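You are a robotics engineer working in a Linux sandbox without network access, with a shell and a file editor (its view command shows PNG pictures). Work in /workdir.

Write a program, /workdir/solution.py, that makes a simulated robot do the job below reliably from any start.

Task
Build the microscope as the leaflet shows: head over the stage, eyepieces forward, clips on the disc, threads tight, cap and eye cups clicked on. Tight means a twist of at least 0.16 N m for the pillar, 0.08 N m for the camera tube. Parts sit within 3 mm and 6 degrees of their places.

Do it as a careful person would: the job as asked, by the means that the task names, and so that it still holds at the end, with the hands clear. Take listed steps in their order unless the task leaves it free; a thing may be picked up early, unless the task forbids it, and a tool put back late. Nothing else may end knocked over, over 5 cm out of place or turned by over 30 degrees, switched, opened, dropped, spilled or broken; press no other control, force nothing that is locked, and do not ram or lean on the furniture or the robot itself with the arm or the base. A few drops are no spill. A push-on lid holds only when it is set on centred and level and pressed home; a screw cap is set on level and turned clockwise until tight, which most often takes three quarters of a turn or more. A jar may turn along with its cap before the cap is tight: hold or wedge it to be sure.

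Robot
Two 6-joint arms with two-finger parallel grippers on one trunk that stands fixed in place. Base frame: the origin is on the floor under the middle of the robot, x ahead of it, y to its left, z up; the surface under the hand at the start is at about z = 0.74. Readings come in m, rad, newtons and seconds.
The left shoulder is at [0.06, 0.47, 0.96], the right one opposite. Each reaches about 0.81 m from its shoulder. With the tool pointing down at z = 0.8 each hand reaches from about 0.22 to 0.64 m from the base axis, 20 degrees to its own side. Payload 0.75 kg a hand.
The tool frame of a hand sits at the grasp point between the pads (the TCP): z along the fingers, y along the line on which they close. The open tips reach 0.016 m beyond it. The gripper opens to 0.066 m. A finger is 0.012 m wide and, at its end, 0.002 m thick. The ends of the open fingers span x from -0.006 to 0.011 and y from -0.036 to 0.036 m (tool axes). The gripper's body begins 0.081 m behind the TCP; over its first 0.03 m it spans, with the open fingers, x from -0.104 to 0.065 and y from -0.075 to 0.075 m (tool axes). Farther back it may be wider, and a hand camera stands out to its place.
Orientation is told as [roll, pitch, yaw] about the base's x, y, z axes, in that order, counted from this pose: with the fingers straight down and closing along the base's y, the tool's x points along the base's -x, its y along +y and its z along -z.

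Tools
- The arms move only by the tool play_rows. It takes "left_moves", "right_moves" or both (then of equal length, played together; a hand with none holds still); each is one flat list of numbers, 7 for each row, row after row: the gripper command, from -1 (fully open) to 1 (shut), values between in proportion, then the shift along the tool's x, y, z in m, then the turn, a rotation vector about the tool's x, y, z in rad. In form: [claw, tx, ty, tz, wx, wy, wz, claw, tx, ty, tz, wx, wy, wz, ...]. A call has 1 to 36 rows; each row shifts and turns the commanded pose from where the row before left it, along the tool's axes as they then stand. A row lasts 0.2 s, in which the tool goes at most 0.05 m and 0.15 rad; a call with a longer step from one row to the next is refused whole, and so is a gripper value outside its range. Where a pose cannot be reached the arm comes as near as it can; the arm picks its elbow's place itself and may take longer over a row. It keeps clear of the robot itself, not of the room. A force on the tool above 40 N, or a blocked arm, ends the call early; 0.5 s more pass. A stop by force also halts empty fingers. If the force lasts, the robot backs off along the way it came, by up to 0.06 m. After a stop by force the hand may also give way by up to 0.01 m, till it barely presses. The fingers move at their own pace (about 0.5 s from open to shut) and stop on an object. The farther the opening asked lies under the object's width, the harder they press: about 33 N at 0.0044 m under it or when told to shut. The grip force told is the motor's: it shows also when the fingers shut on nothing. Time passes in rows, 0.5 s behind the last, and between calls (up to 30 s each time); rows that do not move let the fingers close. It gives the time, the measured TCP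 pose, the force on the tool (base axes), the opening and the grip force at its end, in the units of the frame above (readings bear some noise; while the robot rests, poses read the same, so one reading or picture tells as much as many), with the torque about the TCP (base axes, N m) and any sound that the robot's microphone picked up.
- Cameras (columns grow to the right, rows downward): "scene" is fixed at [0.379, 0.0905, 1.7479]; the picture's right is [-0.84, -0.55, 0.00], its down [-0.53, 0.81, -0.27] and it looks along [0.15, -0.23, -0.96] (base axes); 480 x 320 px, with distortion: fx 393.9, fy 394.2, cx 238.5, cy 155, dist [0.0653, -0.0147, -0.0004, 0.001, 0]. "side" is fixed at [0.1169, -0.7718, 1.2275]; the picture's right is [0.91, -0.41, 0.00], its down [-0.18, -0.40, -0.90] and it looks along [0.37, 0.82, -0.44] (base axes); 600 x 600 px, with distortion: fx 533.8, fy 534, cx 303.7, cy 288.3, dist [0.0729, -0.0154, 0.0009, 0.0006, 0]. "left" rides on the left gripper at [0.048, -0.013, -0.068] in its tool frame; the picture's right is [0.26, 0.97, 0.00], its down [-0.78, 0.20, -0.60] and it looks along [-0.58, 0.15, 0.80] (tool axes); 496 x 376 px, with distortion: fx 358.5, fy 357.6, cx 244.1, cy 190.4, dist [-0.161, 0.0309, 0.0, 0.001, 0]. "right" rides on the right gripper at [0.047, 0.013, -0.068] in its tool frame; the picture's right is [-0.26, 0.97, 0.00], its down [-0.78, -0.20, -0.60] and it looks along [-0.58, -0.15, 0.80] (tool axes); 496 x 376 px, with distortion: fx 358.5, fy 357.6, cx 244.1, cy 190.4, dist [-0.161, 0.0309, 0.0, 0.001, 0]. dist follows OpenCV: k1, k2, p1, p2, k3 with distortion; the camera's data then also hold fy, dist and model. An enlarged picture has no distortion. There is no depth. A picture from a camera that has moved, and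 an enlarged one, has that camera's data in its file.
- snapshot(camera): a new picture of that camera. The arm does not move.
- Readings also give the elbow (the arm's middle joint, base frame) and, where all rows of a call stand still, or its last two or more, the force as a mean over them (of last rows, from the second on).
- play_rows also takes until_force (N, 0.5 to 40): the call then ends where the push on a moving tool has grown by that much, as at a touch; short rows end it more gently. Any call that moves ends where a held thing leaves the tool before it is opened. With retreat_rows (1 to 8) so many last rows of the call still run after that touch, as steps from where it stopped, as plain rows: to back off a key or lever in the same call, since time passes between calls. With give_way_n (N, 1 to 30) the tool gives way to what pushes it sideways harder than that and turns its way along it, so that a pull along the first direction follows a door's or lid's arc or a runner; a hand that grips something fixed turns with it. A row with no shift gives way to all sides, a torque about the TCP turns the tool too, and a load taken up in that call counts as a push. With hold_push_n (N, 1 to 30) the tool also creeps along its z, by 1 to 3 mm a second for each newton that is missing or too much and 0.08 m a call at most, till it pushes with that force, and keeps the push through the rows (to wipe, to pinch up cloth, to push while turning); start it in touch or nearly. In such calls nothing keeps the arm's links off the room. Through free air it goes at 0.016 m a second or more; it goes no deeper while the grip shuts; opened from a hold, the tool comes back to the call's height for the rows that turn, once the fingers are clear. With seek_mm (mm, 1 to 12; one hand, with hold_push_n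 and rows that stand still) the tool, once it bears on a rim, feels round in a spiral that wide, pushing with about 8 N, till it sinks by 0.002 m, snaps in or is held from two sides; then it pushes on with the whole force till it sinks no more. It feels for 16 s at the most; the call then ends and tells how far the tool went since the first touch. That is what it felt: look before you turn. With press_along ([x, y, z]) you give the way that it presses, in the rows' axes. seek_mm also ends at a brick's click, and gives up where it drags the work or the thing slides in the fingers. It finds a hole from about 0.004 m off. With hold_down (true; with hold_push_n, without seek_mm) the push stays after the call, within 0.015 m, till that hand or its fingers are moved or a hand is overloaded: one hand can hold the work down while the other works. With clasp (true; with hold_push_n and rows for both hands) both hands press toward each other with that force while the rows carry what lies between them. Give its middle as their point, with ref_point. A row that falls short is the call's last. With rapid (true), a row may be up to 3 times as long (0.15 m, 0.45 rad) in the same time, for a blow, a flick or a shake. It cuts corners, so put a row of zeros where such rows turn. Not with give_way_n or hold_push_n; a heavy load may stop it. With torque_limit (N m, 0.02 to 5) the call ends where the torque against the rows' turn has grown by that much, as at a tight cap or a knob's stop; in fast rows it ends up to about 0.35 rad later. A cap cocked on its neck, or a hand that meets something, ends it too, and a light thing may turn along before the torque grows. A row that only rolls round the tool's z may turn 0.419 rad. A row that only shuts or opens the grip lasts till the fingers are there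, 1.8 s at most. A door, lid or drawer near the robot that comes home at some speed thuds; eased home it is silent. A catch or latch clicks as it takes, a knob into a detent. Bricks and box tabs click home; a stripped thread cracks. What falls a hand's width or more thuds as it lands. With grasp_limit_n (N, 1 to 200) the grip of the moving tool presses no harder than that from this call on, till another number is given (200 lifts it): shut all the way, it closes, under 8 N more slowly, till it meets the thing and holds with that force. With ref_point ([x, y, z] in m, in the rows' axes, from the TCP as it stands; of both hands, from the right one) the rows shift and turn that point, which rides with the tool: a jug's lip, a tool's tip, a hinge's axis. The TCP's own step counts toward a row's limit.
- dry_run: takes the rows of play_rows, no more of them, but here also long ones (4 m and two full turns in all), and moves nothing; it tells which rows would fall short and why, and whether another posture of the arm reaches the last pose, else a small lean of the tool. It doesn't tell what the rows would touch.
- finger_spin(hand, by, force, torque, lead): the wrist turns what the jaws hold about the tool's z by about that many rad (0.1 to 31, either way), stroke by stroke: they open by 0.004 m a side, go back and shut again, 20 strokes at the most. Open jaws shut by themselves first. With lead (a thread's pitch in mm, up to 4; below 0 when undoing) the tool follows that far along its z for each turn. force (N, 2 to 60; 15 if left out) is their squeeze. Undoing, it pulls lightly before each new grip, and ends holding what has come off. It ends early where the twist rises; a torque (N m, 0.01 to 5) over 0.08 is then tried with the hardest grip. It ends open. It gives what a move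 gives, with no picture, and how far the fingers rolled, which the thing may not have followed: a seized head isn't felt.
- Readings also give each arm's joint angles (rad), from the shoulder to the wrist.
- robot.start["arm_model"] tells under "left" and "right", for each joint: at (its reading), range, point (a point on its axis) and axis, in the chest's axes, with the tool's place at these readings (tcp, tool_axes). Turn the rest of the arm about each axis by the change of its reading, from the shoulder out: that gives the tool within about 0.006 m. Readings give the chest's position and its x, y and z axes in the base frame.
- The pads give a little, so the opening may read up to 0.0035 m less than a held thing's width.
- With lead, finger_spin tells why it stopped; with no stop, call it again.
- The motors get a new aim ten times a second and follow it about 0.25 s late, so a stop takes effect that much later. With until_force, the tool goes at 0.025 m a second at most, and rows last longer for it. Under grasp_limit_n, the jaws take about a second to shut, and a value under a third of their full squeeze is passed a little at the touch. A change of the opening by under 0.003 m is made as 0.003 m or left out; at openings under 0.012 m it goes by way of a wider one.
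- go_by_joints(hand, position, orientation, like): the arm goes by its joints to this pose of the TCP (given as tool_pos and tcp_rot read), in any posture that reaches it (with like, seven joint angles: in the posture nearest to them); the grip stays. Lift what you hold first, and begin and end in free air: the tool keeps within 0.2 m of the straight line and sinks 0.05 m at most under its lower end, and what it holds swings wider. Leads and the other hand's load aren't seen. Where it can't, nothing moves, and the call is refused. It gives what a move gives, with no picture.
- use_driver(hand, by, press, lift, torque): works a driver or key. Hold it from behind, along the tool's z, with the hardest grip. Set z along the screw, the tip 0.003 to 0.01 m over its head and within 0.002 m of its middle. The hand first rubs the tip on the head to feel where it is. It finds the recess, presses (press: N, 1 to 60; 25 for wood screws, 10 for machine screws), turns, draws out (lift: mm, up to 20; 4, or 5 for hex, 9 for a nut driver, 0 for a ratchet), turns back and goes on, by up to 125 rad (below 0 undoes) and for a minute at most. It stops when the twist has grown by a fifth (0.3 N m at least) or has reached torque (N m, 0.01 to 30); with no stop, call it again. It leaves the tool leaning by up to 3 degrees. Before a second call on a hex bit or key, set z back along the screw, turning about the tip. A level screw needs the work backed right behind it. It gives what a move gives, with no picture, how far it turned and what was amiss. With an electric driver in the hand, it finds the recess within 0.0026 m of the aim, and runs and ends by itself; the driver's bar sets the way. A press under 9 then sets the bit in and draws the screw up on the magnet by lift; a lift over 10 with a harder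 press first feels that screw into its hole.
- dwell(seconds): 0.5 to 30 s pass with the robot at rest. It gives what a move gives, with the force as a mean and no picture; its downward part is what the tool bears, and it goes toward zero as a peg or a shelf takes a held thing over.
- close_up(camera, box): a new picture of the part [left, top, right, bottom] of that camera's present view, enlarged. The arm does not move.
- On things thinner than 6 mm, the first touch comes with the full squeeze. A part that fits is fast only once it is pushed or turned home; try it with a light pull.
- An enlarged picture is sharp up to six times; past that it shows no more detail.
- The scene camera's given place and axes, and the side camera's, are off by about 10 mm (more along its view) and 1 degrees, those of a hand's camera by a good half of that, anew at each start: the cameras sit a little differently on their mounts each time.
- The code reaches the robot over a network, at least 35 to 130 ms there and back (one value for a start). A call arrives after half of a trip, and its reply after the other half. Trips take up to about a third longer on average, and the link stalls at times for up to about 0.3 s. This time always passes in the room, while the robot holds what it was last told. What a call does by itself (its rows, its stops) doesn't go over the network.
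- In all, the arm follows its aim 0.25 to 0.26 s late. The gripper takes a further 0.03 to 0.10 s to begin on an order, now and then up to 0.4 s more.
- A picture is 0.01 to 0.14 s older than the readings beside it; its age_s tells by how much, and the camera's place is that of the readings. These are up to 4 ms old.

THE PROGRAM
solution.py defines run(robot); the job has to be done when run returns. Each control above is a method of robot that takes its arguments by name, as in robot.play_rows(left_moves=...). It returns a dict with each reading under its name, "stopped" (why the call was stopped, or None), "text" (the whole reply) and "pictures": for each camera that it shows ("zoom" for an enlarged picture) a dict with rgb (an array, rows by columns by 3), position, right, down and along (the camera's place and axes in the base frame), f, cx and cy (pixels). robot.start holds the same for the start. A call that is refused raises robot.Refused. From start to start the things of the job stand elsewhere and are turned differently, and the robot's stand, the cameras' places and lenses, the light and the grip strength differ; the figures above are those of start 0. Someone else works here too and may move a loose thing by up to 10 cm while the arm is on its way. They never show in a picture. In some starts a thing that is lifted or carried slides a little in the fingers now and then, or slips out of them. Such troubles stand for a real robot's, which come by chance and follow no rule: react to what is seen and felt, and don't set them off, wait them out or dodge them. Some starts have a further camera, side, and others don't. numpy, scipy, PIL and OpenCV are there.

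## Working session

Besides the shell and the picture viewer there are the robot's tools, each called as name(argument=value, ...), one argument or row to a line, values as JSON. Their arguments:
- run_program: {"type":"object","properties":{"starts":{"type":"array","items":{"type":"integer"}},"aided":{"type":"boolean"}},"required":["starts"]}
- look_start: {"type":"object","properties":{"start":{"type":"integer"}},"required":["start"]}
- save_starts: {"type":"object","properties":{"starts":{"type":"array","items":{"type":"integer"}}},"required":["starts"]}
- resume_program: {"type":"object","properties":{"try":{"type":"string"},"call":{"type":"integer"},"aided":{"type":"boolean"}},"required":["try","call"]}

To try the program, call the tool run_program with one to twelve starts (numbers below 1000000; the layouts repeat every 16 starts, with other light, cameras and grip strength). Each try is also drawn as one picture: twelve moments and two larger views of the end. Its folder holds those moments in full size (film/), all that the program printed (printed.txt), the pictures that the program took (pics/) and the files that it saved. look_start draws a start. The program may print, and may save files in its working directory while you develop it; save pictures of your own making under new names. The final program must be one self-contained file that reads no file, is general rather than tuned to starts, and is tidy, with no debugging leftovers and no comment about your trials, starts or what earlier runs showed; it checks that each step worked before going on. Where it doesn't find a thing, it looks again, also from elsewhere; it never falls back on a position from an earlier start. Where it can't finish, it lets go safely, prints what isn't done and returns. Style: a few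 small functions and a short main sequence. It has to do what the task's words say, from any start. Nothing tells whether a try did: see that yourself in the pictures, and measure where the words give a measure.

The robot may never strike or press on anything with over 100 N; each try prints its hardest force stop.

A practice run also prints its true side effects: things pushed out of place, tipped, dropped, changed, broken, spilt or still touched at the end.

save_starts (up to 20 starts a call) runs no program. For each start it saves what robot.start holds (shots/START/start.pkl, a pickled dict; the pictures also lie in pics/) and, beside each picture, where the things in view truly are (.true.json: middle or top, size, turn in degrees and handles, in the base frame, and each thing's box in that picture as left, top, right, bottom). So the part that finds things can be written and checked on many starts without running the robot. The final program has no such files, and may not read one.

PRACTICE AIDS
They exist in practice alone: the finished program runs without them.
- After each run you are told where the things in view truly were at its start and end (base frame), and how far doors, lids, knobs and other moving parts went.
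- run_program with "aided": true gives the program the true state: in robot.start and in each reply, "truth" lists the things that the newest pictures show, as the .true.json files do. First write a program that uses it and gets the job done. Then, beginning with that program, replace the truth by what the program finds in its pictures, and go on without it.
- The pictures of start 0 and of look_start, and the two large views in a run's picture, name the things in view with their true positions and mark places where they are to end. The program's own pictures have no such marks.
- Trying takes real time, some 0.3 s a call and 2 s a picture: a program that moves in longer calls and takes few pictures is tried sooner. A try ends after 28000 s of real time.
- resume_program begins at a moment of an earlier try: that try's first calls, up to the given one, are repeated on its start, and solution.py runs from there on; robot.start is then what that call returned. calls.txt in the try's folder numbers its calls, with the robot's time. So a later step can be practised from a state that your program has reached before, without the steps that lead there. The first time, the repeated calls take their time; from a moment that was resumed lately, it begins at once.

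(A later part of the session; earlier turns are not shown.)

```bash
cd /workdir; wc -l src/*.py dev/*.py; cat src/a_kin.py src/b_shapes.py
```

```text
   102 src/a_kin.py
   126 src/b_shapes.py
   137 src/c_vision.py
   213 src/d_arm.py
   140 src/e_room.py
    79 src/f_calib.py
   226 src/h_handle.py
    19 dev/ba.py
    23 dev/ba1.py
    69 dev/ba2.py
    59 dev/ba3.py
    45 dev/cover.py
    14 dev/draw.py
    20 dev/err1.py
    24 dev/err2.py
    29 dev/expB.py
    24 dev/expC.py
    31 dev/expD.py
    33 dev/expE.py
    14 dev/expF.py
    42 dev/fing.py
    12 dev/fric.py
    59 dev/geo.py
    93 dev/hook.py
    39 dev/kin.py
     2 dev/lib.py
    21 dev/m1.py
     7 dev/m2.py
    21 dev/m3.py
    32 dev/m4.py
     7 dev/m5.py
    11 dev/m6.py
    23 dev/mg.py
    13 dev/mh.py
    20 dev/mont.py
     8 dev/plot.py
    59 dev/t.py
     5 dev/tr.py
     7 dev/truth.py
    89 dev/util.py
   130 dev/vis.py
  2127 total
"""Builds the microscope: finds the parts, calibrates both arms on the base, then fits part after part by sight and feel."""
import copy
import itertools
from functools import cached_property

import cv2
import numpy as np
from scipy.optimize import least_squares
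from scipy.spatial import cKDTree
from scipy.spatial.transform import Rotation

# ---------------------------------------------------------------- poses and arm geometry

UP = np.array([0.0, 0.0, 1.0])
DOWN_AXES = np.diag([-1.0, 1.0, -1.0])
UPPER, FORE, HAND, KINK = 0.30594, 0.3, 0.1998, 0.1965
LOW = np.array([-3.0, -1.55, 0.12, -3.0, 0.12, -3.0])
HIGH = np.array([3.0, 1.38, 2.85, 3.0, 2.15, 3.0])


def frame(p=(0, 0, 0), R=np.eye(3)):
    T = np.eye(4)
    T[:3, :3], T[:3, 3] = R, p
    return T


def rot(v):
    return cv2.Rodrigues(np.array(v, float))[0]


def turn_of(R):
    return Rotation.from_matrix(R).as_rotvec()


def inv(T):
    return frame(-T[:3, :3].T @ T[:3, 3], T[:3, :3].T)


def put(points, T):
    return points @ T[:3, :3].T + T[:3, 3]


def twist(A, B):
    """The shift and turn from pose A to pose B in the axes that both are given in."""
    return np.r_[B[:3, 3] - A[:3, 3], turn_of(B[:3, :3] @ A[:3, :3].T)]


def moved(T, d):
    return T @ frame(d[:3], rot(d[3:]))


def shifted(T, d):
    return frame(d) @ T


def yawed(p, yaw=0.0):
    return frame(p, rot([0, 0, yaw]))


def tool(p, heading, tilt, roll=0.0):
    """A tool pose with the fingers tilted from straight down toward the heading."""
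    return frame(p, rot([0, 0, heading]) @ rot([0, -tilt, 0]) @ DOWN_AXES @ rot([0, 0, roll]))


def forward(shoulder, q):
    """Tool pose, joint axes and joint places for heading, lift, elbow and the three wrist angles."""
    R, p, axes, places = np.eye(3), shoulder, [], []
    for k, length, a in zip((2, 1, 1, 2, 1, 2), (0, UPPER, FORE, 0, 0, HAND), q):
        axes.append(R[:, k])
        places.append(p)
        R = R @ rot(np.eye(3)[k] * a)
        p = p + R[:, 2] * length
    return frame(p, R), np.array(axes), np.array(places)


def jacobian(shoulder, q):
    T, axes, places = forward(shoulder, q)
    return np.vstack([np.cross(axes, T[:3, 3] - places).T, axes.T])


def weight(shoulder, q):
    """The moment of the arm's own weight about each joint."""
    T, axes, at = forward(shoulder, q)
    links = [(1, 0.8, at[1] + at[2]), (3, 0.8, at[2] + at[4]), (5, 1.0, at[4] + T[:3, 3])]
    return sum((np.cross(mid / 2 - at, -9.8 * mass * UP) * axes).sum(1) * (np.arange(6) <= last)
               for last, mass, mid in links)


def inverse(shoulder, T, near=None):
    """Joint angles for a tool pose, with the wrist bent one way and wound as in the given posture; None out of reach."""
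    w = T[:3, 3] - HAND * T[:3, 2] - shoulder
    c = (w @ w - UPPER ** 2 - FORE ** 2) / (2 * UPPER * FORE)
    if abs(c) >= 1:
        return None
    bend = np.arccos(c)
    heading = np.arctan2(w[1], w[0])
    lift = np.arctan2(np.hypot(w[0], w[1]), w[2]) - np.arctan2(FORE * np.sin(bend), UPPER + FORE * c)
    R = (rot([0, 0, heading]) @ rot([0, lift + bend, 0])).T @ T[:3, :3]
    wrist = np.array([np.arctan2(R[1, 2], R[0, 2]), np.arccos(np.clip(R[2, 2], -1, 1)), np.arctan2(R[2, 1], -R[2, 0])])
    if near is not None:
        wrist = near[3:] + (wrist - near[3:] + np.pi) % (2 * np.pi) - np.pi
    return np.r_[heading, lift, bend, wrist]


# ---------------------------------------------------------------- shapes (sizes in mm)

BLACK, GREY, RED, STEEL, WHITE = 0.05, 0.15, 0.35, 0.6, 0.9


class Mesh:
    """Quads and their edges, joined from solids that are given as stacks of rings."""

    def __init__(self, *solids):
        v, f, e, side, tone = [], [], [], [], []
        for rings, shade in solids:
            K, N, _ = rings.shape
            k, n = np.meshgrid(np.arange(K), np.arange(N), indexing="ij")
            first = sum(map(len, v))
            ids = lambda *steps: first + np.stack([(k + a) % K * N + (n + b) % N for a, b in steps], -1).reshape(K * N, -1)
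            v.append(rings.reshape(-1, 3) / 1000)
            f.append(ids((0, 0), (0, 1), (1, 1), (1, 0)))
            e += [ids((0, 0), (0, 1)), ids((0, 0), (1, 0))]
            side += [ids((0, 0), (-1, 0)), ids((0, 0), (0, -1))]
            tone.append(np.repeat(np.broadcast_to(shade, K), N))
        self.v, self.f, e, side, self.tone = map(np.concatenate, (v, f, e, side, tone))
        quad = self.v[self.f]
        n = np.cross(quad[:, 2] - quad[:, 0], quad[:, 3] - quad[:, 1])
        self.n = n / (np.linalg.norm(n, axis=1, keepdims=True) + 1e-18)
        real = np.linalg.norm(self.v[e[:, 0]] - self.v[e[:, 1]], axis=1) > 1e-5
        self.e, self.side = e[real], side[real]
        a, b = self.side.T
        self.crease = ((self.n[a] * self.n[b]).sum(1) < 0.85) | (self.tone[a] != self.tone[b])
        self.middle = (self.v.min(0) + self.v.max(0)) / 2

    def cloud(self, spacing):
        """Points spread over the surface."""
        points = []
        for a, b, c, d in self.v[self.f]:
            u, w = (np.linspace(0, 1, 2 + int(np.linalg.norm(side, axis=1).max() / spacing))
                    for side in ([b - a, c - d], [d - a, c - b]))
            near, far = a + np.outer(u, b - a), d + np.outer(u, c - d)
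            points.append((near + w[:, None, None] * (far - near)).reshape(-1, 3))
        points = np.concatenate(points)
        return points[np.unique(np.rint(points / spacing), axis=0, return_index=True)[1]]

    @cached_property
    def tree(self):
        return cKDTree(self.cloud(0.003))

    @cached_property
    def coarse(self):
        return self.cloud(0.012)


def at(x=0, y=0, z=0, turn=(0, 0, 0)):
    return frame((x, y, z), rot(np.radians(turn)))


def lathe(profile, tone, place=np.eye(4), n=48):
    r, z = np.array(profile, float).T
    a = np.arange(n) * 2 * np.pi / n
    return put(np.stack([np.outer(r, np.cos(a)), np.outer(r, np.sin(a)), np.outer(z, np.ones(n))], -1), place), tone


def rod(r, z0, z1, bevel=0):
    return [(0, z0), (r, z0), *([(r, z1 - bevel)] if bevel else []), (r - bevel, z1), (0, z1)]


def ring(bore, r, z0, z1, funnel=0, bevel=0):
    return [(bore, z0), *rod(r, z0, z1, bevel)[1:-1], (bore + funnel, z1), *([(bore, z1 - funnel)] if funnel else [])]


def loft(sections, tone, place=np.eye(4)):
    ends = [[np.mean(s, 0)] * len(s) for s in (sections[0], sections[-1])]
    return put(np.array([ends[0], *sections, ends[1]], float), place), tone


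def plate(x0, x1, y, z, corner):
    a = np.radians(np.arange(4)[:, None] * 90 + np.linspace(0, 90, 6)).ravel()
    hubs = [[x1 - corner, y - corner], [x0 + corner, y - corner], [x0 + corner, corner - y], [x1 - corner, corner - y]]
    return np.c_[np.repeat(hubs, 6, 0) + corner * np.c_[np.cos(a), np.sin(a)], np.full(24, z)]


def slab(x0, x1, y, z0, z1, corner, tone, below=0, above=0):
    """A box with round corners, and with its lower and upper edges rounded by these radii."""
    arc = lambda r: [(r - r * np.cos(a), r - r * np.sin(a)) for a in np.radians([0, 30, 60, 90])[:4 if r else 1]]
    levels = [(d, z0 + h) for d, h in arc(below)[::-1]] + [(d, z1 - h) for d, h in arc(above)]
    return loft([plate(x0 + d, x1 - d, y - d, z, corner - d) for d, z in levels], tone)


def fingers(gap):
    """Both fingers in the tool frame, for an opening in m."""
    g = gap * 500
    section = lambda x0, x1, i, o0, o1, z, s: [(x1, s * (g + i), z), (x1, s * (g + o1), z), (x0, s * (g + o0), z), (x0, s * (g + i), z)][::s]
    return Mesh(*[loft([section(-23, 15, 5.3, 18.5, 23.5, -34, s), section(-5, 5, 0, 1.6, 1.6, 16, s)], BLACK) for s in (1, -1)])


def ocular(side):
    """The mouth of one of the head's two slanted tubes."""
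    return at(-43.2, 30 * side, 111.6, (0, -30, 0))


SHAPES = {
    "base": Mesh(slab(-105, 105, 75, 0, 22, 16, WHITE, 2.5, 2.5), lathe(ring(28.6, 32.4, 22, 23.8), BLACK, at(-28)),
                 *[lathe(ring(3.5, 7.8, 22, 30.2, 1.5, 0.8), STEEL, at(-28, y), 24) for y in (54, -54)],
                 lathe(rod(18.4, 22, 24.8), WHITE, at(71.8), 32), lathe(rod(4.8, 24.8, 39, 1), STEEL, at(71.8), 24)),
    "disc": Mesh(lathe(rod(28, 0.5, 8.3), WHITE)),
    "clip": Mesh(lathe(rod(2.5, 0, 8), STEEL, n=16), lathe(rod(6.5, 9, 21.7, 1), STEEL, n=24), slab(-4, 38, 4.5, 8, 9, 0.2, STEEL)),
    "pillar": Mesh(lathe([(0, 0), (14, 0), (14, 84.7), (11, 84.7), (11, 168), (9.1, 171), (5.8, 171), (5.8, 177.3), (5.2, 178), (0, 178)], STEEL)),
    "collar": Mesh(lathe(ring(11.5, 19, 0, 14, 1.2), BLACK)),
    "arm": Mesh(slab(-20.1, 20.1, 20.1, 0, 52, 5.5, WHITE), lathe(rod(12.1, 52, 52.1), GREY, n=32),
                slab(-54, -20, 17.1, 0, 46, 2.7, WHITE, 0, 2.5), slab(-71, -53, 14, 0, 17.5, 1, WHITE),
                lathe(ring(25.5, 32, 0, 17.8, 2), WHITE, at(-100.2)),
                *[lathe(rod(15.7, 22, 36, 1.5), BLACK, at(-36.1, 0, 26, (90 * s, 0, 0)), 24) for s in (1, -1)]),
    "cap": Mesh(lathe(rod(13, 0, 16, 3), BLACK)),
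    "head": Mesh(lathe([(0, 0), (23.3, 0), (24.8, 1.5), (24.8, 45.7), (0, 45.7)], BLACK), slab(-32, 33.4, 28.6, 45.7, 87.7, 11, WHITE, 2.7, 2.7),
                 lathe(rod(15, 87.7, 90.5), BLACK, at(15.8), 32), lathe(rod(10.5, 90.5, 98.6, 1), STEEL, at(15.8), 32),
                 *[lathe(ring(11.9, 15, -22, 0, 1.2, 0.5), BLACK, ocular(s), 32) for s in (1, -1)],
                 *[lathe([(0, -54), (17.7, -54), (18, -27), (15, -22), (0, -22)], [WHITE] * 3 + [GREY] * 2, ocular(s), 32) for s in (1, -1)]),
    "tube": Mesh(lathe([(0, 0), (15.1, 0), (15.1, 42.5), (14.6, 44), (13.2, 44), (12, 42.7), (12, 22), (0, 22)], STEEL)),
    "camera": Mesh(lathe([(0, 0), (11.5, 0), (11.5, 20), (20, 20), (20, 48), (18, 50), (9, 50), (0, 50)], [BLACK] * 2 + [RED] * 4 + [BLACK] * 2)),
    "eyepiece": Mesh(lathe([(0, 0), (11.5, 0), (11.5, 19), (14.9, 19), (14.9, 35), (12, 35), (12, 42), (11, 43), (9, 43), (0, 43)],
                           [STEEL] * 2 + [BLACK] * 6 + [GREY] * 2)),
    "cup": Mesh(lathe([(12.4, 0), (15.8, 0), (15.8, 7.5), (18, 9.3), (18, 16.9), (15.9, 16.9), (13.5, 14.6), (13.5, 9.1), (12.4, 9.1)], BLACK)),
    "rest": Mesh(slab(-24, 24, 104, 0, 16, 3.5, GREY)),
    "cradle": Mesh(lathe(ring(12, 24, 0, 19.5), GREY)),
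    "foot": Mesh(lathe(rod(34, 0, 7.5), GREY)),
}
```

```bash
cd /workdir; cat src/c_vision.py src/d_arm.py
```

```text
# ---------------------------------------------------------------- fitting shapes to pictures

class View:
    """An undistorted picture and the pose of its camera."""

    def __init__(self, picture):
        axes = np.array([picture["right"], picture["down"], picture["along"]]).T
        self.T = frame(picture["position"], Rotation.from_matrix(axes).as_matrix())
        self.f, self.centre, self.rgb = picture["f"], np.array([picture["cx"], picture["cy"]]), picture["rgb"]
        self.size = np.array(self.rgb.shape[1::-1])

    @cached_property
    def image(self):
        return cv2.GaussianBlur(np.sqrt(self.rgb.astype(np.float32) + 6) * 16, (0, 0), 0.7)

    @cached_property
    def slopes(self):
        grey = cv2.GaussianBlur(self.image, (0, 0), 1.0).mean(2)
        g = np.stack([cv2.Sobel(grey, -1, 1, 0), cv2.Sobel(grey, -1, 0, 1)], -1) / 8
        return g / (np.linalg.norm(g, axis=2, keepdims=True) + 2)

    def pixels(self, X):
        return self.centre + self.f * X[..., :2] / np.maximum(X[..., 2:], 1e-4)


def first_hit(X, scene):
    """Depth and tone of the nearest face on the rays through the camera-frame points X."""
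    u = X[:, :2] / X[:, 2:]
    depth, tone = np.full(len(X), 9.0), np.full(len(X), -1.0)
    for mesh, T in scene:
        V, n = put(mesh.v, T), mesh.n @ T[:3, :3].T
        d = (n * V[mesh.f[:, 0]]).sum(1)
        facing = (d < 0) & (V[mesh.f, 2].min(1) > 0.004)
        if not facing.any():
            continue
        quad = (V[:, :2] / np.maximum(V[:, 2:], 1e-4))[mesh.f[facing]]
        low, high = quad.min(1), quad.max(1)
        near = np.flatnonzero(((u >= low.min(0)) & (u <= high.max(0))).all(1))
        x, y = u[near, :1], u[near, 1:]
        i, j = np.nonzero((x >= low[:, 0]) & (x <= high[:, 0]) & (y >= low[:, 1]) & (y <= high[:, 1]))
        a = quad[j] - u[near[i], None]
        b = np.roll(a, -1, 1)
        inside = (a[..., 0] * b[..., 1] - a[..., 1] * b[..., 0] <= 1e-14).all(1)
        i, j = near[i[inside]], np.flatnonzero(facing)[j[inside]]
        z = d[j] / ((n[j, :2] * u[i]).sum(1) + n[j, 2])
        np.minimum.at(depth, i, z)
        tone[i[z <= depth[i]]] = mesh.tone[j[z <= depth[i]]]
    return depth, tone


def normals(view, P, D, T):
    uv = view.pixels(put(P, T))
    d = view.pixels(put(P + 1e-4 * D, T)) - uv
    return uv, d[:, ::-1] * [-1, 1] / (np.linalg.norm(d, axis=1, keepdims=True) + 1e-12)


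def outline(view, mesh, T, others, count=400):
    """Visible edge points of a mesh: their places and directions in it, and the sign of the step in brightness."""
    V = put(mesh.v, T)
    a, b = (((mesh.n @ T[:3, :3].T) * V[mesh.f[:, 0]]).sum(1) < 0)[mesh.side].T
    uv = view.pixels(V[mesh.e])
    k = np.flatnonzero(((a != b) | (a & b & mesh.crease)) & (V[mesh.e, 2].min(1) > 0.01)
                       & ((uv.max(1) > 0) & (uv.min(1) < view.size)).all(1))
    if not len(k):
        return np.zeros((0, 3)), np.zeros((0, 3)), np.zeros(0)
    run = np.cumsum(np.linalg.norm(uv[k, 1] - uv[k, 0], axis=1))
    s = np.arange(0.5, run[-1], np.clip(run[-1] / count / 2, 2.5, 8))
    i = np.searchsorted(run, s)
    start, end = mesh.v[mesh.e[k[i]]].transpose(1, 0, 2)
    P = end + (start - end) * ((run[i] - s) / np.diff(np.r_[0, run])[i])[:, None]
    D = (end - start) / np.linalg.norm(end - start, axis=1, keepdims=True)
    uv, n = normals(view, P, D, T)
    seen = ((uv > 3) & (uv < view.size - 4)).all(1)
    P, D, n, crease = P[seen], D[seen], n[seen], mesh.crease[k[i]][seen]
    X = put(P, T)
    step = 0.6 * np.c_[n, np.zeros(len(n))] * X[:, 2:] / view.f
    z, tone = (a.reshape(2, -1) for a in first_hit(np.r_[X - step, X + step], [(mesh, T), *others]))
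    z = z - X[:, 2]
    keep = (z.max(0) > -0.0006) & (z.min(0) > -0.004) & (
        (tone[0] != tone[1]) | (abs(z[0] - z[1]) > 0.002) | crease & (abs(z).max(0) < 0.002))
    tone = np.where(tone < 0, 0.5, tone)
    sign = np.sign(tone[1] - tone[0]) * (abs(tone[1] - tone[0]) > 0.3) * (tone.min(0) < 0.2)
    return P[keep], D[keep], sign[keep]


def nearest_edges(view, uv, n, sign, reach):
    """The offset along each normal to the best picture edge nearby, and that edge's weight."""
    s = np.arange(-np.ceil(reach) - 1, np.ceil(reach) + 1.01, 0.5)
    lines = [uv[:, None] + s[:, None] * n[:, None] + side * n[:, None, ::-1] * [-1, 1] for side in (-1.5, 0, 1.5)]
    values = sum(cv2.remap(view.image, m.astype(np.float32), None, cv2.INTER_LINEAR, borderMode=cv2.BORDER_REPLICATE) for m in lines) / 3
    s, g = s[1:-1], values[:, 2:] - values[:, :-2]
    e = np.linalg.norm(g, axis=2) / 1.73 * (g.sum(2) * sign[:, None] >= 0)
    mid = e[:, 1:-1]
    score = ((mid >= e[:, :-2]) & (mid > e[:, 2:])) * np.sqrt(mid) * np.exp(-0.5 * (s[1:-1] / (0.6 * reach)) ** 2)
    i, j = np.arange(len(e)), score.argmax(1) + 1
    a, b, c = e[i, j - 1], e[i, j], e[i, j + 1]
    offset = np.clip(s[j] + 0.25 * (a - c) / np.minimum(a - 2 * b + c, -1e-6), -reach - 1, reach + 1)
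    return offset, (score.max(1) > 0) * b * b / (b * b + 16)


def fit(view, mesh, T, prior, spread, others=(), reaches=(8, 6, 4, 3, 2, 2, 1.5, 1.5)):
    """Refines a camera-frame pose on the picture's edges; also gives the share of the outline that is found."""
    stiffness = 1 / np.array(spread) ** 2
    for count, reach in enumerate(reaches):
        if count % 2 == 0:
            P, D, sign = outline(view, mesh, T, others)
        if len(P) < 12:
            return T, 0.0
        uv, n = normals(view, P, D, T)
        offset, strength = nearest_edges(view, uv, n, sign, reach)
        X = put(P, T)
        g = (np.c_[n, -(n * X[:, :2]).sum(1) / X[:, 2]] * view.f / X[:, 2:]) @ T[:3, :3]
        A, d = np.c_[g, np.cross(P, g)], np.zeros(6)
        pull = stiffness * twist(np.eye(4), inv(T) @ prior)
        for _ in range(5):
            w = 0.3 * strength / (1 + ((offset - A @ d) / (0.3 * reach)) ** 2) ** 2
            d = np.linalg.solve(A.T @ (A * w[:, None]) + np.diag(stiffness), A.T @ (w * offset) + pull)
        T = moved(T, d)
    return T, float(np.mean(strength * np.exp(-(offset - A @ d) ** 2 / 2)))


def slide(view, mesh, T, span, others=()):
    """Slides the outline over the picture by up to span pixels; gives the best overlay's pose and score."""
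    P, D, sign = outline(view, mesh, T, others, 150)
    if len(P) < 12:
        return T, 0.0
    uv, n = normals(view, P, D, T)
    slopes, total = np.pad(view.slopes, ((span, span), (span, span), (0, 0))), 0
    for (u, v), normal, s in zip(np.rint(uv).astype(int), n.astype(np.float32), sign):
        c = slopes[v:v + 2 * span + 1, u:u + 2 * span + 1] @ normal
        c = np.maximum(c * float(s), 0) * 1.26 if s else abs(c)
        total = total + c * c * c
    step = np.array(np.unravel_index(total.argmax(), total.shape))[::-1] - span
    a, b = (np.r_[(uv.mean(0) + d - view.centre) / view.f, 1] for d in (0, step))
    return frame(R=rot(np.cross(a, b) / np.linalg.norm(a) / np.linalg.norm(b))) @ T, total.max() / len(uv)


# ---------------------------------------------------------------- one arm

STIFFNESS = np.array([200.0, 200.0, 500.0, 90.0, 140.0, 30.0])
LEARNING = np.array([0.15, 0.4, 0.25, 0.0, 0.1, 0.0])
OPEN = 0.066
MASS = {"pillar": 0.25, "arm": 0.35, "head": 0.55, "camera": 0.06, "eyepiece": 0.04}


class Trouble(Exception):
    """A step did not come out as it should."""


class Arm:
    """Moves the true tool: it allows for the errors of the readings and for the friction in the joints."""

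    def __init__(self, robot, name):
        self.robot, self.name, start = robot, name, robot.start
        self.shoulder = np.add(start["chest position"], start["arm_model"][name]["point"][1])
        self.mirror = np.array([-1, 1, 1, -1, 1, -1]) if name == "left" else np.ones(6)
        self.errors = np.zeros(18)
        self.way = np.ones(6)
        self.lag = np.zeros((2, 6))
        self.claw, self.held, self.hold, self.course, self.sounds = -1.0, None, None, None, 0
        self.note(start)
        self.aim = self.reading
        self.picture_box = [0, 0, *start["pictures"][name]["rgb"].shape[1::-1]]
        self.last_view = View(start["pictures"][name])
        self.mount = self.given_mount = inv(self.reading) @ self.last_view.T

    def note(self, reply):
        get = lambda key: np.array(reply[f"{self.name}_{key}"])
        self.reading = frame(get("tool_pos"), Rotation.from_euler("xyz", get("tcp_rot")).as_matrix() @ DOWN_AXES)
        rough = get("joint angles")[[0, 1, 3, 4, 5, 6]] * self.mirror + [0, KINK, -KINK, 0, 0, 0]
        fine = inverse(self.shoulder, self.reading, rough)
        self.q = rough if fine is None or abs(fine - rough).max() > 0.006 else (fine + rough) / 2
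        self.gap, self.force, self.torque = float(get("finger_gap")), get("ft_force"), get("torque")
        self.reply = reply
        self.sounds += "click" in reply["text"] or "snap" in reply["text"]

    def burden(self, q):
        """The moment of the held part's weight about each joint."""
        if self.held is None:
            return np.zeros(6)
        T, axes, places = forward(self.shoulder, q)
        return (np.cross(put(self.held.mesh.middle, T @ self.hold) - places, -9.8 * MASS.get(self.held.kind, 0.02) * UP) * axes).sum(1)

    def bias(self, q, errors):
        return errors[:6] + np.r_[0, errors[[6, 7, 8, 8]], 0] * (weight(self.shoulder, q) + self.burden(q))

    def pose(self, q=None, errors=None):
        """Where the tool truly is at these joint readings."""
        q, errors = self.q if q is None else q, self.errors if errors is None else errors
        return moved(forward(self.shoulder + errors[9:12], q + self.bias(q, errors))[0], errors[12:])

    def joints(self, T, near=None):
        """The joint readings that put the tool at T, or None where it cannot be."""
        true = inverse(self.shoulder + self.errors[9:12], T @ inv(moved(np.eye(4), self.errors[12:])), near)
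        if true is None:
            return None
        q = true - self.bias(true - self.errors[:6], self.errors)
        return q if (q > LOW).all() and (q < HIGH).all() else None

    def trail(self, q, way):
        """How far each joint rests from its command after moving this way."""
        own, burden = weight(self.shoulder, q), self.burden(q)
        middle = np.array([0, 0.16, 0.07, 0, 0, 0]) * abs(own)
        half = [0.07, 0, 0, 0.03, 0.08, 0.03] + np.array([0, 0.125, 0.055, 0, 0, 0]) * abs(own + burden)
        return np.radians(middle - way * half) + burden / STIFFNESS + np.where(way > 0, *self.lag)

    def send(self, commands, **options):
        """Plays rows through these commanded joint angles; tells whether they all ran."""
        rows, aim = [], self.aim
        for q in commands:
            step = twist(np.eye(4), inv(aim) @ forward(self.shoulder, q)[0])
            pieces = 1 + int(max(np.linalg.norm(step[:3]) / 0.048, np.linalg.norm(step[3:]) / 0.145))
            start = aim
            for k in range(1, pieces + 1):
                goal = moved(start, step * k / pieces)
                rows.append([self.claw, *twist(np.eye(4), inv(aim) @ goal)])
                aim = goal
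        return self.play(rows, **options)

    def play(self, rows, **options):
        for k in range(0, len(rows), 36):
            self.note(self.robot.play_rows(**{self.name + "_moves": np.ravel(rows[k:k + 36]).tolist()}, **options))
            if self.reply["stopped"]:
                self.aim = self.reading
                return False
            for row in rows[k:k + 36]:
                self.aim = moved(self.aim, row[1:])
        return True

    def follow(self, path, learn=False, **options):
        """Goes through these joint readings, taking up the joints' slack wherever one turns back."""
        commands, last = [], self.q
        for q in path:
            way = np.where(abs(q - last) > 0.0012, np.sign(q - last), self.way)
            if way[1] != self.way[1]:
                commands.append(last - self.trail(last, way))
            self.way, last = way, q
            commands.append(q - self.trail(q, way))
        done = self.send(commands, **options)
        if done and learn:
            self.lag[(self.way < 0).astype(int), np.arange(6)] += LEARNING * np.clip(self.q - last, -0.01, 0.01)
        return done

    def sweep(self, *stops):
        """Goes from stop to stop in joint space."""
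        path, last = [], self.q
        for q in stops:
            length = np.linalg.norm(self.pose(q)[:3, 3] - self.pose(last)[:3, 3])
            count = 1 + int(max(abs(q - last).max() / 0.09, length / 0.035))
            path += list(np.linspace(last, q, count + 1)[1:])
            last = q
        if not self.follow(path, learn=True):
            raise Trouble(f"the {self.name} arm was stopped on its way")

    def line(self, *goals, pace=0.012, **options):
        """Goes straight from tool pose to tool pose, by at most pace per row."""
        start, path = self.pose(), [self.q]
        for goal in goals:
            step = twist(np.eye(4), inv(start) @ goal)
            count = 1 + int(max(np.linalg.norm(step[:3]), 0.2 * np.linalg.norm(step[3:])) / pace)
            for k in range(1, count + 1):
                path.append(self.joints(moved(start, step * k / count), path[-1]))
                if path[-1] is None:
                    raise Trouble(f"a place is out of the {self.name} arm's reach")
            start = goal
        return self.follow(path[1:], **options)

    def run_up(self, goal, direction, distance, slope=0.3):
        """Goes to the start of a feed: a line to the goal, so slanted that waist and elbow never have to turn back on it."""
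        carry = np.linalg.inv(jacobian(self.shoulder, self.joints(goal, self.q)))[:3, :3]
        steer = np.array([carry[0], carry[2], direction])
        way, sideways = np.where(steer[:2] @ direction > [0, 0.2], 1, -1), np.linalg.inv(steer)[:, :2]
        line = direction + slope * (sideways / np.linalg.norm(sideways, axis=0)) @ way
        self.course = line, steer, way
        return self.line(*[shifted(goal, -d * line) for d in (distance + 0.01, distance)], pace=0.006, learn=True)

    def shift(self, step):
        return self.play([[self.claw, *(step @ self.aim[:3, :3]), 0, 0, 0]])

    def softness(self, direction):
        """How far the tool gives way for each newton."""
        return ((direction @ jacobian(self.shoulder, self.q)[:3]) ** 2 / STIFFNESS).sum()

    def feed(self, goal, point=np.zeros(3), short=0.0, pace=0.001):
        """Steers a point of the tool down the slanted line to its goal, or short of it; gives what it misses by."""
        line, steer, way = self.course
        lost, miss = 0.0, put(point, goal) - put(point, self.pose())
        while miss @ steer[2] > short + pace / 2 and lost < 0.004 + 6 * self.softness(steer[2]):
            left = miss @ steer[2]
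            step = np.clip(left / 4, pace, 4 * pace)
            turns = steer[:2] @ (step * line + 0.7 * np.clip(miss - left * line, -0.003, 0.003))
            if not self.shift(np.linalg.solve(steer, [*(way * np.maximum(way * turns, 0)), step])):
                break
            miss = put(point, goal) - put(point, self.pose())
            gain = left - miss @ steer[2]
            lost = lost + step - gain if gain < 0.3 * step else 0.0
        return miss

    def drive(self, direction, depth, force, goal=None):
        """Pushes straight ahead, harder where it is held up, till it is that deep, clicks or bears this force; gives how far it got."""
        start, heard = self.pose(), self.sounds
        offset = self.q - inverse(self.shoulder, self.aim, self.q)
        got, push, step = 0.0, 0.0, 0.0015
        while got < depth and push <= force and self.sounds == heard:
            guide = start if goal is None or got < 0.008 else shifted(goal, direction * ((start - goal)[:3, 3] @ direction))
            q = self.joints(shifted(guide, (got + step) * direction), self.q)
            if q is None:
                break
            J = jacobian(self.shoulder, q)
            rates = np.linalg.solve(J, np.r_[direction, 0, 0, 0])
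            edge, other = self.trail(q, np.sign(rates)), self.trail(q, -np.sign(rates))
            offset = np.where((abs(offset - edge) > 0.4 * abs(other - edge)) & (abs(rates) > 0.25), edge, offset)
            if not self.send([q - offset + J[:3].T @ direction * push / STIFFNESS]):
                break
            gain = (self.pose() - start)[:3, 3] @ direction - got
            got += gain
            if gain < 0.4 * step:
                push, step = 1.2 * push + 1, 0.0015
            else:
                push, step = max(0, push - gain / self.softness(direction)), np.clip(min(got, depth - got) / 4, 0.0015, 0.008)
        self.send([self.q - offset])
        self.way = np.where(offset > self.trail(self.q, np.zeros(6)), -1, 1)
        return got

    def jump(self, q):
        """Goes by the joints through free air, which also makes the commanded pose known."""
        T = forward(self.shoulder, q)[0]
        like = np.insert((q - [0, KINK, -KINK, 0, 0, 0]) * self.mirror, 2, 0)
        angles = Rotation.from_matrix(T[:3, :3] @ DOWN_AXES).as_euler("xyz")
        self.note(self.robot.go_by_joints(hand=self.name, position=T[:3, 3].tolist(), orientation=angles.tolist(), like=like.tolist()))
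        self.aim = T

    def open(self, gap=OPEN):
        self.claw = float(np.clip(1 - gap / 0.033, -1, 1))
        self.play([[self.claw, 0, 0, 0, 0, 0, 0]] * 2)

    def shut(self, force):
        self.claw = 1.0
        self.play([[1, 0, 0, 0, 0, 0, 0]] * 6, grasp_limit_n=force)

    def look(self):
        """A picture from the hand, with the camera's true pose."""
        reply = self.robot.close_up(camera=self.name, box=self.picture_box)
        view = View(reply["pictures"]["zoom"])
        self.q = self.q + np.linalg.solve(jacobian(self.shoulder, self.q), twist(self.reading, view.T @ inv(self.given_mount)))
        self.reading, view.T = view.T @ inv(self.given_mount), self.pose() @ self.mount
        self.last_view = view
        return view
```

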